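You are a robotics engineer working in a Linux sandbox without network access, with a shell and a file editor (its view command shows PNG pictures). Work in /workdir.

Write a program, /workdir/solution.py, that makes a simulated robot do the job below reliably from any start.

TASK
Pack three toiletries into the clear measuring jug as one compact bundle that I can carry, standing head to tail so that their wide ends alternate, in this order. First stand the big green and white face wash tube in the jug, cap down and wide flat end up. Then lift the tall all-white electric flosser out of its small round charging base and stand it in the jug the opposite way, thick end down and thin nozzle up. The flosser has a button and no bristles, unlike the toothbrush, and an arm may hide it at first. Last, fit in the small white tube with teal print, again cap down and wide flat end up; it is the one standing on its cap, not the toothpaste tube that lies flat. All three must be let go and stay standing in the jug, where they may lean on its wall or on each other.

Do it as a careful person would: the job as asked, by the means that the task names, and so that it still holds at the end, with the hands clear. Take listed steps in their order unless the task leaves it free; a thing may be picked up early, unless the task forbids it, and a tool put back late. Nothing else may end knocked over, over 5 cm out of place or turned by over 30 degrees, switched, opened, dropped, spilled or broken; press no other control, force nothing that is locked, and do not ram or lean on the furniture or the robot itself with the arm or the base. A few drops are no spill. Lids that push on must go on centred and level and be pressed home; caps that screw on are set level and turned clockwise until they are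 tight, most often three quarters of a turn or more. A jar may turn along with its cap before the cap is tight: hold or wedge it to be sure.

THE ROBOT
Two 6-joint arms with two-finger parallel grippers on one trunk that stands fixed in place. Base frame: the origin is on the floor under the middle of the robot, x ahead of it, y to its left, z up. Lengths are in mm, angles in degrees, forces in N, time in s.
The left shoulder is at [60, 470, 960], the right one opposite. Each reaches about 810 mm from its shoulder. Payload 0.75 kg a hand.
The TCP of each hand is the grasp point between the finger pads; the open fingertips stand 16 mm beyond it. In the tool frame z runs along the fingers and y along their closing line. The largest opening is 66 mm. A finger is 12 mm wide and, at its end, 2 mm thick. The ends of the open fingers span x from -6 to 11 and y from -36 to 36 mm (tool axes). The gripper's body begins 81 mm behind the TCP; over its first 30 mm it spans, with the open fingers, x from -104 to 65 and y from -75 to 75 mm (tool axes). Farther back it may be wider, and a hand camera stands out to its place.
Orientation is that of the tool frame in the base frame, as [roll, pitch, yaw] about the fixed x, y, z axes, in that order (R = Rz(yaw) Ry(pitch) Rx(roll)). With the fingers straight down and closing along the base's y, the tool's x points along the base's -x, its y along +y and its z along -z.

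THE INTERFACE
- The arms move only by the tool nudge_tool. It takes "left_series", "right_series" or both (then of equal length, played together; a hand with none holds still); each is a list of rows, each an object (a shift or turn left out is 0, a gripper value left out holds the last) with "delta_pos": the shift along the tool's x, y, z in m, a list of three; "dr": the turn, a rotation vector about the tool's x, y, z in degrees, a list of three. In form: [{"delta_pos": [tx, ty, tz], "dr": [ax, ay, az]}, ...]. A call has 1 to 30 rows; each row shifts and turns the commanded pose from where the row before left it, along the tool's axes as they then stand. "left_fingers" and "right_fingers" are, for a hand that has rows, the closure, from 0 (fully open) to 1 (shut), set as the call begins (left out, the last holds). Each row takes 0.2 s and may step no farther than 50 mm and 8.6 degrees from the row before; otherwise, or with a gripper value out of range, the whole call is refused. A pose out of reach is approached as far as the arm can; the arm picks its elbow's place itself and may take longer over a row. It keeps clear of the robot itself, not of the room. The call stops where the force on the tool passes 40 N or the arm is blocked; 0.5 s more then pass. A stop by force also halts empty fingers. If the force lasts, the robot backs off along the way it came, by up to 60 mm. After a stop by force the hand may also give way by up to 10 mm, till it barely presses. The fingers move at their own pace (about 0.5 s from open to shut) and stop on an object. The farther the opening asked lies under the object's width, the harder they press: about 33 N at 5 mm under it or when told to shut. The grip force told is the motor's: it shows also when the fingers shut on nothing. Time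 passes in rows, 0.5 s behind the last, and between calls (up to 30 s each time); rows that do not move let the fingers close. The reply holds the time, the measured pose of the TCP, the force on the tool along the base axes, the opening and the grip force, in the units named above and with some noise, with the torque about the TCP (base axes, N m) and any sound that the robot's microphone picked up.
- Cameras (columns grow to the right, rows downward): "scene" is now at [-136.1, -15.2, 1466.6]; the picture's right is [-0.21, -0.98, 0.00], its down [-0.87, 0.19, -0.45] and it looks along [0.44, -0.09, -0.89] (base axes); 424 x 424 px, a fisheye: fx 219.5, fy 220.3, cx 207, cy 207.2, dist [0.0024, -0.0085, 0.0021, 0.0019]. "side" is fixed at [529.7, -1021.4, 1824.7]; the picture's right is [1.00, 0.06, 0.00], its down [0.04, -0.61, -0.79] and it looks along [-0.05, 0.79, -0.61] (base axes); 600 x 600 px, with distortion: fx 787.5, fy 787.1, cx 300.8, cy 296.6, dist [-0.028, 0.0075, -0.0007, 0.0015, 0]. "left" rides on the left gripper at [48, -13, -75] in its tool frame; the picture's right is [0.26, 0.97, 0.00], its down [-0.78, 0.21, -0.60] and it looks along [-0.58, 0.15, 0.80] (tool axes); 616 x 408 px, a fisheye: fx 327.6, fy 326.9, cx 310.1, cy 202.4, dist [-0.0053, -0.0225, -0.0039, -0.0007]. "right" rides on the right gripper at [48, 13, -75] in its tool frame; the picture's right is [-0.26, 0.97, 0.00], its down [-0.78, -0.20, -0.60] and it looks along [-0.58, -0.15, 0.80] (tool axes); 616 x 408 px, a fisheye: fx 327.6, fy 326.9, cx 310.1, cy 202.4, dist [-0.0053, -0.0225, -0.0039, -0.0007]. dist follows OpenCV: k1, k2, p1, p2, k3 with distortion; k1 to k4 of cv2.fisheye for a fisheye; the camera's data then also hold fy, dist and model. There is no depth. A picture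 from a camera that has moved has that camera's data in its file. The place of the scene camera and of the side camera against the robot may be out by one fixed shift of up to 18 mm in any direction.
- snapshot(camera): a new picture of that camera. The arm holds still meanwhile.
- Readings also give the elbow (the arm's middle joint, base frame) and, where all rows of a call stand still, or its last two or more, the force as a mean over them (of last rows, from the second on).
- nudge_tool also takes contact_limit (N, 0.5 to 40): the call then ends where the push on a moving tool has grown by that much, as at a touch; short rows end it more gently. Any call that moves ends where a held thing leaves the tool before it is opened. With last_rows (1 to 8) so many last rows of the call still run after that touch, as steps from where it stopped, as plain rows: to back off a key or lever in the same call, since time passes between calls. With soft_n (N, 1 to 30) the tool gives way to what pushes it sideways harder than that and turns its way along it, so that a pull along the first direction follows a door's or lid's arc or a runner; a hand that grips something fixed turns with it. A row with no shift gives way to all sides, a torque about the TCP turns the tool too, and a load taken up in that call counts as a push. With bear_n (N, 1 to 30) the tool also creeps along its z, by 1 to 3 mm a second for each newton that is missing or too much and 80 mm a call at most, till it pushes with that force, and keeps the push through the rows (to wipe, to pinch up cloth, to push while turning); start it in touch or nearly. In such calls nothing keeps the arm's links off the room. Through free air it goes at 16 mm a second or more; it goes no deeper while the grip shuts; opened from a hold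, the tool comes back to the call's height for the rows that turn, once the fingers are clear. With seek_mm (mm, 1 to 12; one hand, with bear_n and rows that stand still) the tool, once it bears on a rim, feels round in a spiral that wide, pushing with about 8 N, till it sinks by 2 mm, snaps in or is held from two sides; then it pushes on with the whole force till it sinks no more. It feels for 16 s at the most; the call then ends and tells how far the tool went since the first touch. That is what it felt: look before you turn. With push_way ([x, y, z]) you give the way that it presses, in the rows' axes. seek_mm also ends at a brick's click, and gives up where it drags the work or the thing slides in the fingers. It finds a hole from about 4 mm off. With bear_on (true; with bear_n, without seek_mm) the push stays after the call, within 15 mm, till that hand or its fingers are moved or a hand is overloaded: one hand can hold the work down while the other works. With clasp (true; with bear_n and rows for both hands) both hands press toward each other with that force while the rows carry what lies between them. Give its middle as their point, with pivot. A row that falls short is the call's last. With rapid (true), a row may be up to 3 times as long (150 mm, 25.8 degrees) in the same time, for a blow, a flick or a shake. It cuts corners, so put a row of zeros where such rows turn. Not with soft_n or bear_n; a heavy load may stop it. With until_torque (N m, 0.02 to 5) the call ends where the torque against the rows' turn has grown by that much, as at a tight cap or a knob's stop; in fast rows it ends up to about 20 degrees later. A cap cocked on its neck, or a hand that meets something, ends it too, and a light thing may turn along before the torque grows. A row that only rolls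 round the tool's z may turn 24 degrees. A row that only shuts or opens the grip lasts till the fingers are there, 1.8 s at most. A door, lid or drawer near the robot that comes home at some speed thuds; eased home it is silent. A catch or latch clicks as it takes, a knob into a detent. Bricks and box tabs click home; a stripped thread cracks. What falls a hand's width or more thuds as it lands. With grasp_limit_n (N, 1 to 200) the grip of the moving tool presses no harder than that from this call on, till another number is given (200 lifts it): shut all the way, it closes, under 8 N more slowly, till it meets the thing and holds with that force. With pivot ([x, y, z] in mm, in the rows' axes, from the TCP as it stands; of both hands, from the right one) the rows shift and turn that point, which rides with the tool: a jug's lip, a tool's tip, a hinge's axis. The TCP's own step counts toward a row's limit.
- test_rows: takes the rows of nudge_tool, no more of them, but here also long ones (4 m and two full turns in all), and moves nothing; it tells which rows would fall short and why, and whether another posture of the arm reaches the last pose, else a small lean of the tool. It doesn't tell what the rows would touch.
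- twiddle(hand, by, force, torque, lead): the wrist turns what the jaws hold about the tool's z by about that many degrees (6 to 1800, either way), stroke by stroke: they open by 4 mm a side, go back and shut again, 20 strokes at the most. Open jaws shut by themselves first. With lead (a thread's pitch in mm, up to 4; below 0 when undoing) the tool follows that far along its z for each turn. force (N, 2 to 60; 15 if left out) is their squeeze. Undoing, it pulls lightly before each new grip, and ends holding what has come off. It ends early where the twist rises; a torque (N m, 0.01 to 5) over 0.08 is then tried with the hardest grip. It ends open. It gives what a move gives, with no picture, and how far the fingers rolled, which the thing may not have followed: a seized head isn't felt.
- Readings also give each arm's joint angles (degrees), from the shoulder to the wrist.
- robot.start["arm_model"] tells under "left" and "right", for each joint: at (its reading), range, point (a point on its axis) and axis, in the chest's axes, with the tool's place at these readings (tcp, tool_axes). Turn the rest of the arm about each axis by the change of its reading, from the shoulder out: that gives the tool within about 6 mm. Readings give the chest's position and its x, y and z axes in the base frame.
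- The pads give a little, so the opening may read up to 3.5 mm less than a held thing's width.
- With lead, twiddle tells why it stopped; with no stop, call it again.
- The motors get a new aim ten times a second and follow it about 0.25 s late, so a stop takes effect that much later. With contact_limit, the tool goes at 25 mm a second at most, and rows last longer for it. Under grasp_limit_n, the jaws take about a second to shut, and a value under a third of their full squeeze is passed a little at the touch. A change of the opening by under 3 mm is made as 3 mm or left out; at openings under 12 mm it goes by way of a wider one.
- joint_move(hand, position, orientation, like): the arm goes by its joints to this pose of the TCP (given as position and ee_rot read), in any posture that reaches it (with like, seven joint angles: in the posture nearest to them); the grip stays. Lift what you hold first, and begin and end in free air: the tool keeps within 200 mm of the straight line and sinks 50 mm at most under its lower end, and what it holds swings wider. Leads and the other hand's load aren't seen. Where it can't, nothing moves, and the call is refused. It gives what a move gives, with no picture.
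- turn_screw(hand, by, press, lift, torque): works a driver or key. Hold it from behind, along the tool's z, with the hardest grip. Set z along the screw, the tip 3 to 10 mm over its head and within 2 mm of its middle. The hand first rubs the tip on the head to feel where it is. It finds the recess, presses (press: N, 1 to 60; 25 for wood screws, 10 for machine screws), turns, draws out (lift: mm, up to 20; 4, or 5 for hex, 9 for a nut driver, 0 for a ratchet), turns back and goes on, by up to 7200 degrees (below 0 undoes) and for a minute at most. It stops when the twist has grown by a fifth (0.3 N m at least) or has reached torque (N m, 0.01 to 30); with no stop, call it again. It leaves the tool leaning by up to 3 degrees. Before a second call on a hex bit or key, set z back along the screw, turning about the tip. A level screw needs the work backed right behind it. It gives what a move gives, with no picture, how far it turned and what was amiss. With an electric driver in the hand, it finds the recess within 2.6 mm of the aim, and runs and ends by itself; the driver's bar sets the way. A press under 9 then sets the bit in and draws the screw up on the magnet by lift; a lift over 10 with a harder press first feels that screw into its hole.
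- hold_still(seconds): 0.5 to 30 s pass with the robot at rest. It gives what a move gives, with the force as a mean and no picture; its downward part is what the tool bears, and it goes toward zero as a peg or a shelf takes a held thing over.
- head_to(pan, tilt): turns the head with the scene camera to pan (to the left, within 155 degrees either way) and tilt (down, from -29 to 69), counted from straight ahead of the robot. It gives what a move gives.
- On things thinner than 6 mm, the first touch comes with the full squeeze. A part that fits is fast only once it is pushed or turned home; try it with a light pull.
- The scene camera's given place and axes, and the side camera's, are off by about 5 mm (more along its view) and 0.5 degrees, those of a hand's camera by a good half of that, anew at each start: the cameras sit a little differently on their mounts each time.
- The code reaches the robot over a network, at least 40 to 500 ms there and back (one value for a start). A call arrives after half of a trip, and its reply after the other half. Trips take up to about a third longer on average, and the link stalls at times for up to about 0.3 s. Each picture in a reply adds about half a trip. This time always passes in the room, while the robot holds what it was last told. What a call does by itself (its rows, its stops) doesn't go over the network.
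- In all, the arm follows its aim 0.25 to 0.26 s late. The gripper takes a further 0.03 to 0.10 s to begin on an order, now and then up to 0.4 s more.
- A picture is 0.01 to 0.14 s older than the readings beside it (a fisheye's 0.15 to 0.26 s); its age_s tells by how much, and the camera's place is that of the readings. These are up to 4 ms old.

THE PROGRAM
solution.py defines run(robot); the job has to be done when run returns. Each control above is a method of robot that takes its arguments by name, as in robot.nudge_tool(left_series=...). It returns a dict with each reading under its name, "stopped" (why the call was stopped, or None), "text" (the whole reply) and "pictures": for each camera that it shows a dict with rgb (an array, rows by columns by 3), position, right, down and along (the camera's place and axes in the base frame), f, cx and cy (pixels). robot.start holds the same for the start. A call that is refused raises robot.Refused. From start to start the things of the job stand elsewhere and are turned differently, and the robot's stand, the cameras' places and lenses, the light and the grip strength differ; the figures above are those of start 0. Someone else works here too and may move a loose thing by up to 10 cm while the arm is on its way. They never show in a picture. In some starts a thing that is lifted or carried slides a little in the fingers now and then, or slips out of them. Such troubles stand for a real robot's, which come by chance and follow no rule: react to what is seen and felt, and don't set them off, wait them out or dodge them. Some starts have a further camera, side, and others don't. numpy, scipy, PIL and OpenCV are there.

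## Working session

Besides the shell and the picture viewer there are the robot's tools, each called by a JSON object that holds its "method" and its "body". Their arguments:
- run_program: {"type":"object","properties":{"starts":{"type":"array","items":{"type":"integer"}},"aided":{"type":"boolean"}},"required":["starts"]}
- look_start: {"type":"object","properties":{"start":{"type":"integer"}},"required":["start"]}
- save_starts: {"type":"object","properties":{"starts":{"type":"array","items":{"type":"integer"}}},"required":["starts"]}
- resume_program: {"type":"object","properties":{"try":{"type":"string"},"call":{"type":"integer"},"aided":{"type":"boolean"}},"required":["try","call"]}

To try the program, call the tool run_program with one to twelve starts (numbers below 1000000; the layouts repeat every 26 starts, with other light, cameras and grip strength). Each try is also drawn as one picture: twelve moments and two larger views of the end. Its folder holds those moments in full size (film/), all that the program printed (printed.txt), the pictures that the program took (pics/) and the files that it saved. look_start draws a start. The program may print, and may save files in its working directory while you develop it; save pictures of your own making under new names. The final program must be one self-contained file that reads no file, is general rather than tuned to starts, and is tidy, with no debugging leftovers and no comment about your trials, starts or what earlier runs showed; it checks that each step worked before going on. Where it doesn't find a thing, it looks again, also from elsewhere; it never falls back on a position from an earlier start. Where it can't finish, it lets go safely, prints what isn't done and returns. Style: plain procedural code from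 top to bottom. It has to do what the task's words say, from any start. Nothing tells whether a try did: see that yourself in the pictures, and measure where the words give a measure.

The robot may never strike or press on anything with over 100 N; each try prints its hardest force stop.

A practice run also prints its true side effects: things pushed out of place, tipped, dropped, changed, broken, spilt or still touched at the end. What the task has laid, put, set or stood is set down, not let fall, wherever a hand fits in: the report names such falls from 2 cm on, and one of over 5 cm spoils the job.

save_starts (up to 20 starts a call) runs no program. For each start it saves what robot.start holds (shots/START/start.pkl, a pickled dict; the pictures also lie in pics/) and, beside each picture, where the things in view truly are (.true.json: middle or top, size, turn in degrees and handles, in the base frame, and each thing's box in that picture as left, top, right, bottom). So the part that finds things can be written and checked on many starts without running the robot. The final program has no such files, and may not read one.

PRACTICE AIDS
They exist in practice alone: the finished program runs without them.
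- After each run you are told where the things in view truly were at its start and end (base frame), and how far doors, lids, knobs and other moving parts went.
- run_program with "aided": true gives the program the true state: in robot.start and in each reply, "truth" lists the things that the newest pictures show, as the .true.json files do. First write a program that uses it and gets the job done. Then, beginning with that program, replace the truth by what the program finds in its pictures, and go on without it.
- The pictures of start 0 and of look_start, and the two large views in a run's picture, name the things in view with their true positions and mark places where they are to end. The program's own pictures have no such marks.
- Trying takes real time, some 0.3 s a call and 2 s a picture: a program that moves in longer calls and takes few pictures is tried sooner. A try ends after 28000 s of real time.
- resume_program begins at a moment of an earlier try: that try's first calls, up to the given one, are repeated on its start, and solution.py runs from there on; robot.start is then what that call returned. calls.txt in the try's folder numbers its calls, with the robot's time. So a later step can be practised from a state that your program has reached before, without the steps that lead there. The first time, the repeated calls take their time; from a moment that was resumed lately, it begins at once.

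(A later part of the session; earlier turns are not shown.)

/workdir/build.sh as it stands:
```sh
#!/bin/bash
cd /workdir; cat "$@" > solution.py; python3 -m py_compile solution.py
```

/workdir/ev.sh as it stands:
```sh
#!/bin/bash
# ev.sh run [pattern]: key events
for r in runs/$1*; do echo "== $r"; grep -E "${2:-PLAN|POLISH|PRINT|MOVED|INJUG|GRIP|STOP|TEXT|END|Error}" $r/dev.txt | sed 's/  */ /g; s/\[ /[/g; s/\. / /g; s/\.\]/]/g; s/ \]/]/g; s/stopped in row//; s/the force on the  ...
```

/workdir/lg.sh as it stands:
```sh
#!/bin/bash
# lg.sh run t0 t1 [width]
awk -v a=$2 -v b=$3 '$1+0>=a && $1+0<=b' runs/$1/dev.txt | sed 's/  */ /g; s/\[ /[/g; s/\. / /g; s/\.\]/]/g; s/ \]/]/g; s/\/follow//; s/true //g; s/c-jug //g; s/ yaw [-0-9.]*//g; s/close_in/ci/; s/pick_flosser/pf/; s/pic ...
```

```bash
cd /workdir && ./ev.sh 016_start3; ./lg.sh 016_start3 160 300 150 | grep -v -E "PHOTO|watch_jug"; ./ev.sh 016_start10 "TEXT|PLAN|pick_fl" | head -12
```

```text
== runs/016_start3
 55.3 PLAN 2.48
 117.8 GRIP face wash [0.7 -0 124.2 63.1] -> [0.5 -0 124.2 62.5] 0.58
 123.5 GRIP face wash [0.5 -0 124.2 62.5] -> [-0.9 0 124 62.2] 0.55
 130.4 GRIP face wash [-0.9 0 124 62.2] -> [0.1 0.2 124.4 62.8] 0.54
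 135.8 MOVED face wash tube [417 6 977] -> [416 8 974] 102.0 0
 150.0 INJUG face wash [-22 -15] 0 0.57 | face [-21 -14] foot 904 tilt 0
 150.0 POLISH 1.97 [-4 28 2 20 4 11 1 -1 -0 -0 184] [29 -6 43 54 17 -8 -23 13 -50 -3 103]
 184.8 MOVED flosser button [764 463 1039] -> [764 461 1062] None None
 189.8 MOVED flosser button [764 461 1062] -> [544 525 1111] None None
 196.8 MOVED flosser button [544 525 1111] -> [410 158 1208] None None
 199.4 MOVED flosser button [410 158 1208] -> [425 43 1185] None None
 199.4 GRIP flosser [1.5 -0 185.7 19.7] -> [2.7 -0.1 184.1 25.5] 0.44
 205.6 MOVED flosser button [425 43 1185] -> [436 55 1182] None None
 208.7 MOVED flosser button [436 55 1182] -> [431 54 1142] None None
 208.7 GRIP flosser [2.7 -0.1 184.1 25.5] -> [4.2 -0.1 184.9 26.3] 0.38
 213.1 MOVED flosser button [431 54 1142] -> [426 54 1085] None None
 216.3 MOVED flosser button [426 54 1085] -> [422 51 1044] None None
 216.3 GRIP flosser [4.2 -0.1 184.9 26.3] -> [4.4 -0.1 185 27] 0.24
 218.6 MOVED flosser button [422 51 1044] -> [420 53 1027] None None
 235.4 INJUG face wash [-22 -14] 0 0.67 | face [-21 -14] foot 904 tilt 0
 235.4 INJUG flosser [-5 29] 1 0.46 | flos [-5 30] foot 904 tilt 0
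 235.4 POLISH 2.12 [27 6 70 51 22 -3 -30 14 -50 -3 103]
 277.3 GRIP small tube [-0.7 0 103.2 50.7] -> [-0.5 0 102.3 52.3] 0.37
 286.2 GRIP small tube [-0.5 0 102.3 52.3] -> [-0.4 -0 101.7 51.6] 0.37
 293.5 GRIP small tube [-0.4 -0 101.7 51.6] -> [-0.6 0 101.2 49.6] 0.21
 298.8 MOVED power flosser [434 50 1023] -> [430 53 1023] -102.0 1
 298.8 MOVED muscle gel tube [470 27 976] -> [469 24 960] 59.0 0
 298.8 MOVED flosser button [420 53 1027] -> [416 56 1026] None None
 301.9 MOVED power flosser [430 53 1023] -> [433 51 1023] -103.0 0
 301.9 MOVED flosser button [416 56 1026] -> [419 54 1026] None None
 313.7 INJUG face wash [-21 -14] 1 0.67 | face [-21 -14] foot 904 tilt 0
 313.7 INJUG flosser [-5 29] 1 0.35 | flos [-5 30] foot 904 tilt 0
 313.7 INJUG small tube [30 -4] 6 0.16 | smal [31 2] foot 904 tilt 0
 313.7 PRINT small tube: it doesn't show in the jug
 369.6 INJUG face wash [-22 -14] 1 0.70 | face [-21 -14] foot 904 tilt 0
 369.6 INJUG flosser [-5 29] 1 0.47 | flos [-5 30] foot 904 tilt 0
 369.6 PRINT small tube: it can't be seen
 427.3 INJUG face wash [-22 -14] 0 0.63 | face [-21 -14] foot 904 tilt 0
 427.3 INJUG flosser [-5 30] 1 0.49 | flos [-5 30] foot 904 tilt 0
 427.3 PRINT small tube: it can't be seen
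 484.7 INJUG face wash [-21 -14] 0 0.62 | face [-21 -14] foot 904 tilt 0
 484.7 INJUG flosser [-5 29] 1 0.46 | flos [-5 30] foot 904 tilt 0
 484.7 PRINT small tube: it can't be seen
 498.7 PRINT packed: ['face wash', 'flosser']
 498.7 END real 462
 162.5 CONFIRM jug [-0.3 -0.9 0] 0.45 err [1.8 2.3] 2
 168.2 pf/travel l [560 530 1107 -15 20] e [4 1 5] [-0 -0 0] F [-14 -6 -2] op 66.0 q [109 80 32 -92] 
 170.6 pf l [653 575 1124 -27 42] e [0 1 1] [-0 0 0] F [-25 -11 -13] op 66.0 q [48 35 70 -51] 
 172.9 pf l [648 501 1113 -15 31] e [-5 -3 11] [0 -1 0] F [21 5 5] op 66.0 q [80 37 36 -47] 
 172.9 CONFIRM flosser [-1.2 0.7 0] 0.60 err [-0.5 4.9] 78
 175.5 pf l [706 490 1126 -15 20] e [-3 1 -2] [-0 0 -0] F [-18 -2 -4] op 66.0 q [71 51 28 -57] 
 175.5 CONFIRM flosser [-0 0 0] 0.51 err [-0.5 4.9] 78
 177.1 pf/grasp l fingers 44 -> 43.9 0.0
 179.1 pf/grasp l [746 479 1114 -15 20] e [-0 -0 -0] [0 0 0] F [-24 -3 -6] op 43.9 q [59 45 28 -51] 
 181.1 pf/grasp l [778 471 1103 -15 20] e [0 -0 1] [0 0 0] F [-24 -2 -3] op 43.9 q [46 38 31 -43] 
 182.4 pf/grasp l fingers 0 -> 4.4 21.0
 184.8 MOVED flosser button [764 463 1039] -> [764 461 1062] None None
 184.8 pf l [779 469 1126 -15 20] e [0 -1 -3] [-0 0 -0] F [-33 -3 -11] op 4.4 q [39 33 35 -36] mine [338 444.4] 939 0 | flos [341 442] foot 939 tilt 0
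 189.8 MOVED flosser button [764 461 1062] -> [544 525 1111] None None
 189.8 pf l [558 531 1176 -15 19] e [1 1 2] [-1 -0 0] F [16 4 0] op 4.4 q [99 62 36 -71] mine [117.5 506.1] 989 0 | flos [121 506] foot 989 tilt 1
 196.8 MOVED flosser button [544 525 1111] -> [410 158 1208] None None
 199.4 MOVED flosser button [410 158 1208] -> [425 43 1185] None None
 199.4 pi/travel l [432 52 1251 2 16] e [-2 -1 -8] [1 1 0] F [-9 24 -15] op 4.4 q [47 -67 76 64] mine [-4.4 27.1] 1064 3 | flos [1 28] foot 1064 tilt 
 199.4 CONFIRM jug [-0 -1.1 0] 0.41 err [2 2] 2
 199.4 GRIP flosser [1.5 -0 185.7 19.7] -> [2.7 -0.1 184.1 25.5] 0.44
 205.6 MOVED flosser button [425 43 1185] -> [436 55 1182] None None
 205.6 pi/settle l [452 55 1247 -38 23] e [-1 1 0] [0 0 0] F [14 -19 10] op 4.4 q [68 -20 39 19] mine [13.1 29.6] 1062 3 | flos [13 30] foot 1060 tilt
 208.7 MOVED flosser button [436 55 1182] -> [431 54 1142] None None
 208.7 pi/lower l [448 53 1207 -38 24] e [-1 1 -1] [0 0 -0] F [13 -16 8] op 4.4 q [77 -23 33 24] mine [8.8 28.6] 1022 2 | flos [8 29] foot 1020 tilt 3
 208.7 GRIP flosser [2.7 -0.1 184.1 25.5] -> [4.2 -0.1 184.9 26.3] 0.38
 213.1 MOVED flosser button [431 54 1142] -> [426 54 1085] None None
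 213.1 pi/lower l [445 51 1149 -38 26] e [0 1 -0] [0 0 -0] F [13 -16 5] op 4.4 q [87 -30 26 32] mine [3.7 28.4] 963 1 | flos [4 29] foot 963 tilt 1
 216.3 MOVED flosser button [426 54 1085] -> [422 51 1044] None None
 216.3 pi/lower l [443 48 1108 -38 27] e [1 -1 -3] [0 1 -0] F [1 -2 6] op 4.4 q [92 -36 22 40] mine [-0.2 26.2] 922 1 | flos [-1 26] foot 922 tilt 1
 216.3 GRIP flosser [4.2 -0.1 184.9 26.3] -> [4.4 -0.1 185 27] 0.24
 218.6 MOVED flosser button [422 51 1044] -> [420 53 1027] None None
 218.6 pi/lower l [441 50 1091 -38 27] e [1 1 -0] [0 -0 0] F [1 -2 6] op 4.4 q [95 -40 20 44] mine [-2 27.6] 904 0 | flos [-3 28] foot 904 tilt 1
 220.7 pi l fingers 32 -> 32.3 0.0
 223.5 pi l [399 83 1122 -38 27] e [0 0 3] [-0 -0 -0] F [10 -14 2] op 32.3 q [102 -39 23 43] 
 228.8 pi/travel l [370 105 1155 -38 28] e [-1 1 -2] [-0 0 0] F [8 -9 -1] op 32.3 q [103 -35 30 38] 
 230.0 pi l fingers 66 -> 66.0 0.0
 235.4 inspect/look/travel l [349 87 1137 -38 76] e [0 0 0] [-0 -1 -0] F [-14 19 -15] op 66.0 q [51 -4 97 14] 
 235.4 CONFIRM jug [0.6 -0.1 0] 0.43 err [2.6 3.1] 2
 235.4 INJUG face wash [-22 -14] 0 0.67 | face [-21 -14] foot 904 tilt 0
 235.4 INJUG flosser [-5 29] 1 0.46 | flos [-5 30] foot 904 tilt 0
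 235.4 POLISH 2.12 [27 6 70 51 22 -3 -30 14 -50 -3 103]
 242.1 travel r [279 -448 1183 1 65] e [-1 2 3] [-0 -0 -0] F [1 -2 -7] op 66.0 q [102 -6 91 6] 
 247.4 CONFIRM jug [-0.5 0.1 0] 0.42 err [2.1 3.2] 2
 253.0 pt/look/travel r [228 -135 1031 -16 51] e [0 -2 -2] [0 0 -0] F [0 -13 -5] op 66.0 q [100 -42 85 103] 
 253.0 CONFIRM small tube [-1 0.8 0] 0.68 err [1.1 4.5] 1
 258.6 pt/travel r [287 -125 1055 -50 51] e [-0 1 0] [0 0 -0] F [-4 -17 -5] op 66.0 q [70 -37 109 115] 
 258.6 CONFIRM small tube [1.8 -0.3 0] 0.31 err [2.8 4.2] -0
 260.3 pt/grasp r fingers 44 -> 43.9 0.0
 262.3 pt/grasp r [301 -139 1028 -50 51] e [-0 2 -3] [0 -0 -0] F [5 18 3] op 43.9 q [77 -37 103 117] 
 264.3 pt/grasp r [315 -157 1004 -51 51] e [0 1 0] [0 -0 0] F [6 17 2] op 43.9 q [84 -38 97 118] 
 265.5 pt/grasp r fingers 0 -> 8.8 20.7
 267.6 pt r [317 -157 1042 -50 51] e [2 -0 -2] [0 -0 -0] F [0 0 -8] op 8.8 q [79 -38 102 114] mine [-122.2 -182.8] 938 0 | smal [-123 -184] foot 938 t
 277.3 pi/travel r [449 -38 1172 70 28] e [-1 -1 0] [0 0 -0] F [-14 -9 -8] op 8.8 q [72 37 45 -48] mine [15.7 -45.2] 1076 22 | smal [17 -45] foot 1069
 277.3 CONFIRM jug [-0.5 0.3 0] 0.40 err [2.1 3.4] 2
 277.3 GRIP small tube [-0.7 0 103.2 50.7] -> [-0.5 0 102.3 52.3] 0.37
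 281.4 pi/settle r [437 -39 1167 52 31] e [-2 -5 5] [0 -0 -0] F [13 12 6] op 8.8 q [78 4 35 -10] mine [8.2 -50.2] 1070 22 | smal [9 -51] foot 1062 til
 283.2 pi/settle r [441 -35 1163 52 30] e [2 -1 1] [0 -0 -0] F [-9 -12 -9] op 8.8 q [78 4 34 -9] mine [12.3 -45.9] 1067 22 | smal [13 -47] foot 1059 t
 286.2 pi/lower r [446 -18 1128 52 37] e [-1 -0 -0] [0 0 0] F [-10 -14 -7] op 8.8 q [72 1 41 -7] mine [13.9 -33.6] 1028 15 | smal [14 -34] foot 1023 t
 286.2 GRIP small tube [-0.5 0 102.3 52.3] -> [-0.4 -0 101.7 51.6] 0.37
 290.5 pi/lower r [460 5 1076 52 46] e [-0 -1 1] [-0 -0 -0] F [-13 -16 -8] op 8.8 q [62 -0 49 -5] mine [22.8 -16.1] 974 6 | smal [24 -16] foot 972 til
 293.5 pi/lower r [469 22 1037 52 52] e [1 -0 -2] [0 0 0] F [-14 -19 -7] op 8.8 q [52 -2 57 -4] mine [29.4 -3.1] 934 1 | smal [30 -3] foot 934 tilt 2
 293.5 GRIP small tube [-0.4 -0 101.7 51.6] -> [-0.6 0 101.2 49.6] 0.21
 296.0 pi/lower r [473 30 1023 52 53] e [0 -0 3] [0 -0 0] F [-15 -19 -5] op 8.8 q [49 -2 58 -4] mine [31.8 3] 921 4 | smal [33 4] foot 919 tilt 3
 297.6 pi/lower/settle r [473 31 1022 53 53] e [-0 0 2] [-0 -0 -1] F [-5 -6 4] op 8.8 q [49 -2 58 -4] mine [31.6 3.7] 920 4 | smal [33 5] foot 919 til
 298.8 MOVED power flosser [434 50 1023] -> [430 53 1023] -102.0 1
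 298.8 MOVED muscle gel tube [470 27 976] -> [469 24 960] 59.0 0
 298.8 MOVED flosser button [420 53 1027] -> [416 56 1026] None None
 298.8 pi r fingers 18 -> 17.3 0.1
== runs/016_start10
 60.2 PLAN 2.17
 181.4 pick_flosser/travel l [509 315 1109 -15 19] e [-1 -3 8] [0 -1 0] F [-0 -3 3] op 66.0 q [119 -75 7 74] 
 182.5 TEXT nd out of reach, approached as far as the arm can: row 2 (row 2: the arm can't take that pose from t
 183.4 pick_flosser l [511 317 1108 -15 20] e [-96 -45 -13] [-10 -22 -6] F [0 0 3] op 66.0 q [119 -66 7 64] 
 240.2 PLAN 1.95
 266.1 pick_flosser/travel l [510 315 1102 -15 20] e [-0 -3 1] [0 0 0] F [-1 -2 2] op 66.0 q [120 -78 7 77] 
 267.2 TEXT nd out of reach, approached as far as the arm can: row 2 (row 2: the arm can't take that pose from t
 268.2 pick_flosser l [515 317 1101 -15 21] e [-92 -45 -21] [-10 -21 -6] F [-0 -0 4] op 66.0 q [118 -64 7 63] 
 325.1 PLAN 2.03
 351.9 pick_flosser/travel l [511 318 1101 -15 20] e [0 -0 0] [-0 0 -0] F [-1 -3 3] op 66.0 q [120 -75 7 75] 
 353.0 TEXT nd out of reach, approached as far as the arm can: row 2 (row 2: the arm can't take that pose from t
```

```bash
cd /workdir && grep PHOTO runs/016_start3/dev.txt | awk '$1>290 && $1<372' | tr '\n' ';'; ./lg.sh 016_start3 300 314 120 | grep -v MOVED; python3 show.py 016_start3 34 35 36 37
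```

```text
 293.5 put_in/lower PHOTO 36 l; 313.7 inspect/look PHOTO 37 r; 313.7 inspect PHOTO 38 l; 331.1 take_stock/look_around/look PHOTO 39 l; 336.6 take_stock/look_around/look PHOTO 40 l; 342.1 take_stock/look_around/look PHOTO 41 l; 352.9 take_stock/look_around/look PHOTO 42 r; 358.6 take_stock/look_around/look PHOTO 43 r; 364.1 take_stock/look_around/look PHOTO 44 r; 301.9 pi r [450 0 1071 53 53] e [-1 -2 0] [-0 0 1] F [15 19 4] op 17.7 q [56 -1 60 -4] 
 307.1 pi/travel r [436 -17 1120 53 54] e [-0 -0 -2] [0 0 0] F [-14 -16 -11] op 17.7 q [51 -1 68 -4] 
 308.4 pi r fingers 66 -> 66.0 0.0
 313.7 inspect/look/travel r [362 -64 1130 53 73] e [1 0 -2] [-0 -0 -0] F [-2 -7 -3] op 66.0 q [48 -3 94 -1] 
 313.7 inspect/look PHOTO 37 r
 313.7 inspect PHOTO 38 l
 313.7 CONFIRM jug [0.5 -0.9 0] 0.40 err [2.1 3.3] 2
 313.7 INJUG face wash [-21 -14] 1 0.67 | face [-21 -14] foot 904 tilt 0
 313.7 INJUG flosser [-5 29] 1 0.35 | flos [-5 30] foot 904 tilt 0
 313.7 INJUG small tube [30 -4] 6 0.16 | smal [31 2] foot 904 tilt 0
 313.7 PRINT small tube: it doesn't show in the jug
```

View /workdir/v/show.png

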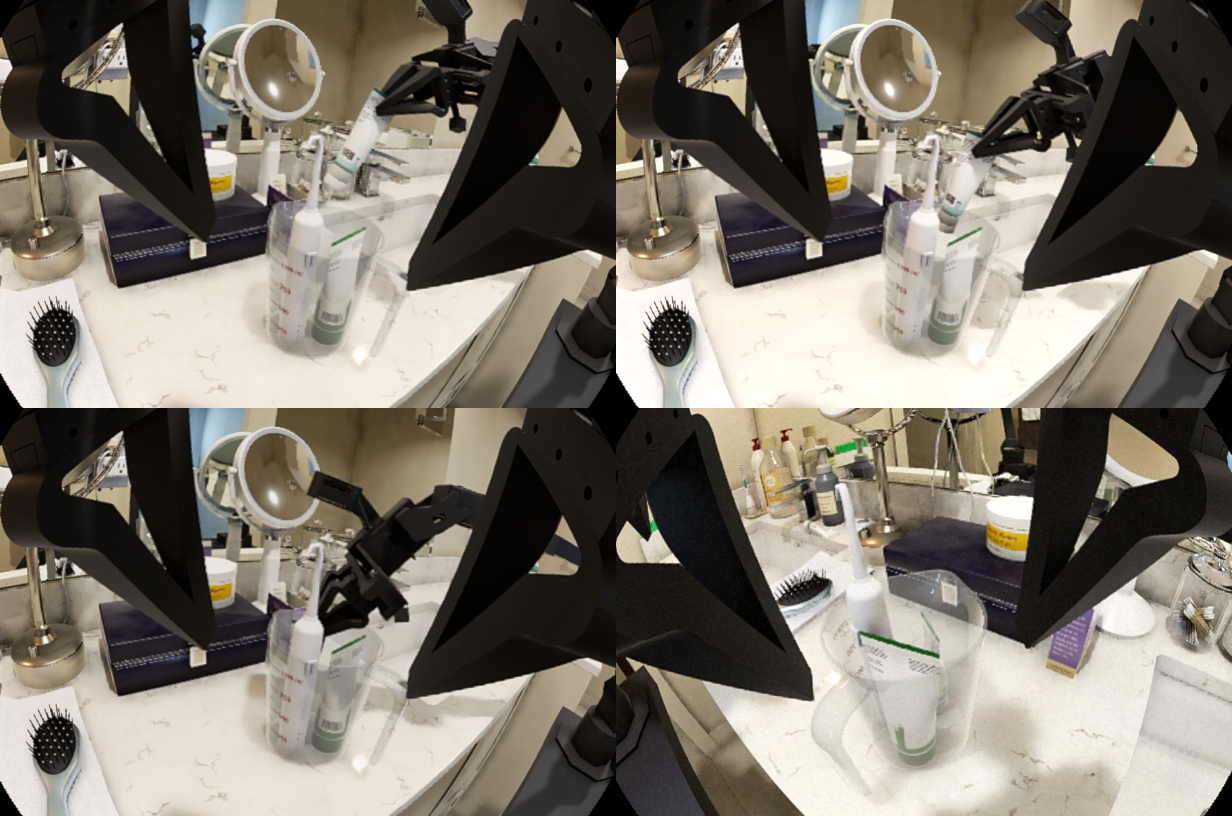

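```bash
cd /workdir && wc -l src/*.py && cat mk.sh ev.sh lg.sh
```

```text
  215 src/a_base.py
  144 src/b_cam.py
  227 src/c_see.py
  254 src/d_plan.py
   88 src/dev.py
  373 src/e_act.py
   35 src/probe1.py
   19 src/probe2.py
   23 src/probe3.py
   21 src/probe4.py
 1399 total
#!/bin/bash
cd /workdir; if [ "$1" = final ]; then ./build.sh src/[a-f]_*.py; else ./build.sh src/[a-f]_*.py src/dev.py; fi
#!/bin/bash
# ev.sh run [pattern]: key events
for r in runs/$1*; do echo "== $r"; grep -E "${2:-PLAN|POLISH|PRINT|MOVED|INJUG|GRIP|STOP|TEXT|END|Error}" $r/dev.txt | sed 's/  */ /g; s/\[ /[/g; s/\. / /g; s/\.\]/]/g; s/ \]/]/g; s/stopped in row//; s/the force on the tool changed by as much as was asked.*/CONTACT/' | cut -c1-170; done
#!/bin/bash
# lg.sh run t0 t1 [width]
awk -v a=$2 -v b=$3 '$1+0>=a && $1+0<=b' runs/$1/dev.txt | sed 's/  */ /g; s/\[ /[/g; s/\. / /g; s/\.\]/]/g; s/ \]/]/g; s/\/follow//; s/true //g; s/c-jug //g; s/ yaw [-0-9.]*//g; s/close_in/ci/; s/pick_flosser/pf/; s/pick_tube/pt/; s/put_in/pi/; s/stopped in row//; s/the force on the tool changed by as much as was asked.*/CONTACT/' | cut -c1-${4:-200}
```

```bash
cd /workdir && cat src/a_base.py src/b_cam.py
```

```text
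"""Pack the face wash, the flosser and the small tube into the measuring jug.

Lengths are in mm and angles in degrees. A pose is a pair (position, rotation matrix).
The dict `job` holds the robot, the state of its arms and what is known about the things.
"""
import itertools

import cv2
import numpy as np
from scipy.sparse import coo_matrix
from scipy.sparse.csgraph import connected_components
from scipy.spatial.transform import Rotation

HANDS = ("left", "right")
OTHER = {"left": "right", "right": "left"}
SIDE = {"left": 1, "right": -1}
UP = np.array([0.0, 0.0, 1.0])
WIDEST = 66.0


# ---------------------------------------------------------------- geometry

def turn(vector):
    """Rotation matrices for rotation vectors given in degrees."""
    vector = np.asarray(vector, float)
    matrices = Rotation.from_rotvec(vector.reshape(-1, 3), degrees=True).as_matrix()
    return matrices.reshape(vector.shape + (3,))


def turn_between(first, second):
    """The rotation vector, in the axes of `first`, that leads to `second`."""
    return Rotation.from_matrix(first.T @ second).as_rotvec(degrees=True)


def about(axis, angle):
    return turn(np.multiply.outer(angle, np.eye(3)[axis]))


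def apply(matrix, vector):
    return np.einsum("...ij,...j->...i", matrix, vector)


def length(vector):
    return np.sqrt(np.sum(np.square(vector), axis=-1))


def unit(vector):
    return vector / np.maximum(length(vector), 1e-9)[..., None]


def bearing(vector):
    return np.degrees(np.arctan2(vector[..., 1], vector[..., 0]))


def wrapped(angle, period=360):
    return (angle + period / 2) % period - period / 2


def pointing(heading, dip):
    """Tool axes with the fingers along `heading`, `dip` below level, closing level."""
    return about(2, heading) @ about(1, np.asarray(dip) + 90)


def between(start, end, count):
    """`count` poses evenly spaced after `start`, the last of them being `end`."""
    share = np.arange(1, count + 1)[:, None] / count
    positions = start[0] + share * (end[0] - start[0])
    return list(zip(positions, start[1] @ turn(share * turn_between(start[1], end[1]))))


def in_steps(start, goals, step):
    """Poses that lead from `start` through the goals in steps of at most `step` mm and `step` / 5 degrees."""
    poses = [start]
    for goal in goals:
        size = max(length(goal[0] - poses[-1][0]), 5 * length(turn_between(poses[-1][1], goal[1])), 1e-3)
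        poses += between(poses[-1], goal, int(np.ceil(size / step)))
    return poses[1:]


# ---------------------------------------------------------------- the arms

LEAST_ELBOW_BEND = 21.0
# Degrees by which each joint trails its aim for each mm of its lever, as its angle falls and as it rises.
TRAIL = np.array([[-0.0008, -0.0040, -0.0024, -0.0012, -0.0014, -0.0012], [0.0008, 0, 0, 0.0012, 0.0006, 0.0012]])


def joint_lines(job, hand, reply):
    """The direction of each of the six joints' axes and a point on it, in the base frame."""
    model = job["robot"].start["arm_model"][hand]
    rotation, shift = np.eye(3), np.array(reply["chest position"], float)
    axes, points = [], []
    changes = np.array(reply[hand + "_joint angles"]) - model["at"]
    for axis, point, change in zip(np.array(model["axis"]), np.array(model["point"]), changes):
        if axis.any():
            axes.append(rotation @ axis)
            points.append(rotation @ point + shift)
            step = turn(axis * change)
            shift = shift + rotation @ (point - step @ point)
            rotation = rotation @ step
    return np.array(axes), np.array(points)


def correction(axes, points, offsets):
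    """The rigid motion (rotation, shift) that takes the hand as read to the hand as it is."""
    steps = turn(axes * offsets[..., :6, None])
    rotation, shift = np.eye(3), np.zeros(3)
    for joint in range(6):
        step, point = steps[..., joint, :, :], points[..., joint, :]
        shift = shift + apply(rotation, point - apply(step, point))
        rotation = rotation @ step
    return rotation, shift


def take_readings(job, reply):
    job["reply"] = reply
    for hand in HANDS:
        arm = job[hand]
        angles = Rotation.from_euler("xyz", reply[hand + "_ee_rot"], degrees=True)
        arm["read"] = np.array(reply[hand + "_position"], float), angles.as_matrix()
        arm["axes"], arm["points"] = joint_lines(job, hand, reply)
        limits = np.array(job["robot"].start["arm_model"][hand]["range"]) + [5, -5]
        limits[3, 0] = LEAST_ELBOW_BEND
        arm["leeway"] = np.delete(limits - np.array(reply[hand + "_joint angles"])[:, None], 2, axis=0)
        arm["opening"] = reply[hand + "_opening"]
    return reply


def turned(arm, changes):
    """The pose that would be read after these changes of the joints' angles."""
    rotation, shift = correction(arm["axes"], arm["points"], changes)
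    return apply(rotation, arm["read"][0]) + shift, rotation @ arm["read"][1]


def where(job, hand):
    """The pose at which the hand truly is."""
    return turned(job[hand], job[hand]["offsets"])


def changes_for(arm, pose, guess):
    """The changes of the joints' angles, near `guess`, that bring the hand closest to a pose."""
    for _ in range(6):
        positions, axes = turned(arm, guess + 0.01 * np.eye(7, 6))
        errors = np.c_[positions - pose[0], 4 * Rotation.from_matrix(axes @ pose[1].T).as_rotvec(degrees=True)]
        if length(errors[6]) < 0.1:
            break
        slope = (errors[:6] - errors[6]) / 0.01
        guess = guess - np.linalg.solve(slope @ slope.T + 0.05 * np.eye(6), slope @ errors[6])
        guess = np.clip(guess, *arm["leeway"].T)
    return guess


def levers(arm, changes):
    """How far out the hand's weight hangs from each joint; a joint's friction grows with that."""
    positions, _ = turned(arm, changes + np.eye(7, 6))
    return np.maximum(np.degrees(np.abs(positions[:6, 2] - positions[6, 2])) - 50, 150)


def reset_aim(job, hand):
    """Make the pose that is read the motors' aim."""
    arm, reply = job[hand], job["reply"]
    arm["aim"] = arm["read"]
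    take_readings(job, job["robot"].joint_move(hand=hand, position=reply[hand + "_position"],
                                               orientation=reply[hand + "_ee_rot"], like=reply[hand + "_joint angles"]))


def send(job, hand, aims, step):
    """Lead the motors' aim through these poses, and wait for the arm. Returns why it was stopped, or None."""
    arm, rows = job[hand], []
    for pose in in_steps(arm["aim"], aims, step):
        rows.append({"delta_pos": (arm["aim"][1].T @ (pose[0] - arm["aim"][0]) / 1000).tolist(),
                     "dr": turn_between(arm["aim"][1], pose[1]).tolist()})
        arm["aim"] = pose
    rows += [{}] * 3
    for first in range(0, len(rows), 30):
        reply = take_readings(job, job["robot"].nudge_tool(**{hand + "_series": rows[first:first + 30]}))
        if reply["stopped"]:
            arm["aim"] = arm["read"]
            return reply["stopped"]
        if "as far as the arm can" in reply["text"]:
            reset_aim(job, hand)
            return "out of reach"
    return None


def drive(job, hand, poses, step):
    """Move the hand through true poses. Returns why the move was stopped, or None.

    Each joint is aimed ahead by as much as it has been seen to trail when it turns that way.
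    """
    arm = job[hand]
    wanted, angles, aims = arm["offsets"][:6], np.zeros(6), []
    for pose in in_steps(where(job, hand), poses, step):
        wanted = changes_for(arm, pose, wanted)
        change = wanted - arm["offsets"][:6] - angles
        change[np.abs(change) < 0.08] = 0
        arm["rising"] = np.where(change == 0, arm["rising"], change > 0)
        lead = arm["trail"][arm["rising"], range(6)] * levers(arm, angles)
        if not aims:
            aims.append(turned(arm, lead))
        angles = angles + change
        aims.append(turned(arm, angles + lead))
    stopped = send(job, hand, aims, np.clip(1.4 * step, 14, 42))
    if not stopped:
        trail = changes_for(arm, arm["aim"], np.zeros(6)) / levers(arm, np.zeros(6))
        known = arm["trail"][arm["rising"], range(6)]
        arm["trail"][arm["rising"], range(6)] += 0.65 * np.clip(trail - known, -0.004, 0.004)
    return stopped


def set_fingers(job, hand, opening):
    closure = float(np.clip(1 - opening / WIDEST, 0, 1))
    orders = {hand + "_series": [{}, {}], hand + "_fingers": closure}
    reply = take_readings(job, job["robot"].nudge_tool(**orders))
    if reply["stopped"]:
        job[hand]["aim"] = job[hand]["read"]

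# ---------------------------------------------------------------- cameras

def photograph(job, hand):
    """A picture from a hand's camera, with the posture in which the arm took it."""
    view = dict(job["robot"].snapshot(camera=hand)["pictures"][hand], hand=hand)
    view.update({key: job[hand][key] for key in ("read", "axes", "points", "opening")})
    view["frame"] = np.array([view["right"], view["down"], view["along"]], float).T
    view["place"], view["sight"] = camera_poses([view], job[hand]["offsets"][None])
    view["place"], view["sight"] = view["place"][0], view["sight"][0]
    return view


def camera_poses(views, offsets):
    """True places and axes of cameras. Offsets: six joints, the mount's turn, the mount's shift."""
    axes, points, place, frame = (np.array([view[key] for view in views], float)
                                  for key in ("axes", "points", "position", "frame"))
    tool = np.array([view["read"][1] for view in views])
    rotation, shift = correction(axes, points, offsets)
    return (apply(rotation, place + apply(tool, offsets[:, 9:])) + shift,
            rotation @ turn(apply(tool, offsets[:, 6:9])) @ frame)


def lens(view, angle):
    square, (k1, k2, k3, k4) = angle * angle, map(float, view["dist"])
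    return 1 + square * (k1 + square * (k2 + square * (k3 + square * k4)))


def project(view, points):
    """Columns and rows at which points of the base frame show in a fisheye picture."""
    x, y, z = np.moveaxis(((points - view["place"]) @ view["sight"]).astype(np.float32), -1, 0)
    radius = np.hypot(x, y) + 1e-6
    angle = np.minimum(np.arctan2(radius, z), 1.3)
    scale = angle * lens(view, angle) / radius
    return np.float32(view["cx"] + view["f"] * scale * x), np.float32(view["cy"] + view["fy"] * scale * y)


def pixel_rays(view, pixels):
    """Unit directions, in the camera's axes, along which pixels look."""
    flat = (pixels - [view["cx"], view["cy"]]) / [view["f"], view["fy"]]
    angle = radius = length(flat)
    for _ in range(8):
        angle = radius / lens(view, angle)
    return np.column_stack([unit(flat) * np.sin(angle)[:, None], np.cos(angle)])


# ---------------------------------------------------------------- calibration

OFFSET_SPREAD = np.array([1, 0.7, 0.7, 3, 3, 3, 0.3, 0.3, 0.3, 2.5, 2.5, 2.5])


def matched_features(job, views):
    """Features of all views as rays and view numbers, and the pairs of them that look alike."""
    sift, matcher = cv2.SIFT_create(contrastThreshold=0.015), cv2.BFMatcher()
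    pixels, looks = [], []
    for view in views:
        grey = cv2.cvtColor(view["rgb"], cv2.COLOR_RGB2GRAY)
        keys, look = sift.detectAndCompute(grey, job[view["hand"]]["unhidden"])
        pixels.append(np.array([key.pt for key in keys]))
        looks.append(np.sqrt(look / look.sum(axis=1, keepdims=True)))
    counts = [len(found) for found in pixels]
    first = np.cumsum([0] + counts)
    pairs = []
    for i, j in itertools.combinations(range(len(views)), 2):
        for best, second in matcher.knnMatch(looks[i], looks[j], k=2):
            moved = length(pixels[i][best.queryIdx] - pixels[j][best.trainIdx]) > 4
            if best.distance < 0.85 * second.distance and moved:
                pairs.append((first[i] + best.queryIdx, first[j] + best.trainIdx))
    rays = np.concatenate([pixel_rays(view, found) for view, found in zip(views, pixels)])
    return rays, np.repeat(np.arange(len(views)), counts), np.array(pairs)


def robust_steps(errors, guess, spread, scale):
    """Gauss-Newton steps on errors in pixels, of which those far over `scale` hardly count."""
    for _ in range(3):
        error = errors(guess)
        slope = np.array([errors(guess + 1e-3 * way) - error for way in np.eye(len(guess))]) / 1e-3
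        weight = (2 / scale / (1 + (error / scale) ** 2)) ** 2
        normal = (slope * weight) @ slope.T + np.diag(spread ** -2.0)
        guess = guess - np.linalg.solve(normal, slope @ (weight * error) + guess / spread ** 2)
    return guess


def triangulate(places, rays, track, weight):
    across = (np.eye(3) - rays[:, :, None] * rays[:, None, :]) * weight[:, None, None]
    normal, side = np.zeros((track.max() + 1, 3, 3)), np.zeros((track.max() + 1, 3))
    np.add.at(normal, track, across)
    np.add.at(side, track, apply(across, places))
    return np.linalg.solve(normal + 1e-12 * np.eye(3), side[..., None])[..., 0]


def calibrate(job, views):
    """Find the joints' and camera mounts' offsets, and the counter's height, from the views.

    The offsets are those under which the lines of sight to the same features meet.
    Returns how many lines of sight agree.
    """
    for hand in HANDS:
        brightest = np.max([view["rgb"].max(axis=2) for view in views if view["hand"] == hand], axis=0)
        job[hand]["unhidden"] = cv2.erode(np.uint8(brightest > 75), np.ones((7, 7)))
    rays, owner, pairs = matched_features(job, views)
    arm_of = [HANDS.index(view["hand"]) for view in views]
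    focal = views[0]["f"]

    def sight_lines(guess, chosen):
        places, sights = camera_poses(views, guess[:24].reshape(2, 12)[arm_of])
        return places[owner[chosen]], apply(sights[owner[chosen]], rays[chosen])

    def pair_errors(guess):
        places, lines = sight_lines(guess, pairs)
        normals = np.cross(unit(places[:, 1] - places[:, 0])[:, None], lines)
        return focal * np.sum(normals[:, 0] * lines[:, 1], axis=1) / length(normals.reshape(-1, 6))

    def track_errors(guess):
        places, lines = sight_lines(guess, chosen)
        points = triangulate(places, lines, track, weight)
        misses = focal * np.cross(points[track] - places, lines) / depth[:, None]
        heights = points[on_counter, 2] - job["counter"] - guess[24]
        return np.r_[misses[usable].ravel(), heights / 3]

    guess, spread = np.zeros(25), np.r_[OFFSET_SPREAD, OFFSET_SPREAD, 20]
    for scale in (20, 10, 5, 3, 1.5):
        guess = robust_steps(pair_errors, guess, spread, scale)
    pairs = pairs[np.abs(pair_errors(guess)) < 2]
    links = coo_matrix((np.ones(len(pairs)), pairs.T), shape=(len(rays), len(rays)))
    chosen = np.unique(pairs)
    track = np.unique(connected_components(links, directed=False)[1][chosen], return_inverse=True)[1]
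    weight = np.ones(len(track))
    for scale in (10, 6, 4, 2.5, 1.5, 1):
        places, lines = sight_lines(guess, chosen)
        points = triangulate(places, lines, track, weight)
        depth = np.sum((points[track] - places) * lines, axis=1)
        usable, depth = (depth > 80) & (depth < 2500), np.clip(depth, 80, 2500)
        miss = focal * length(np.cross(points[track] - places, lines)) / depth
        weight = (400 / depth) ** 2 / (1 + (miss / scale) ** 2)
        on_counter = np.abs(points[:, 2] - job["counter"] - guess[24]) < 4 * scale
        on_counter &= (points[:, 0] > 200) & (points[:, 0] < 600)
        guess = robust_steps(track_errors, guess, spread, scale)
    job["left"]["offsets"], job["right"]["offsets"] = guess[:12], guess[12:24]
    job["counter"] += guess[24]
    for view, place, sight in zip(views, *camera_poses(views, guess[:24].reshape(2, 12)[arm_of])):
        view["place"], view["sight"] = place, sight
    return int(np.sum(usable & (miss < 1)))
```

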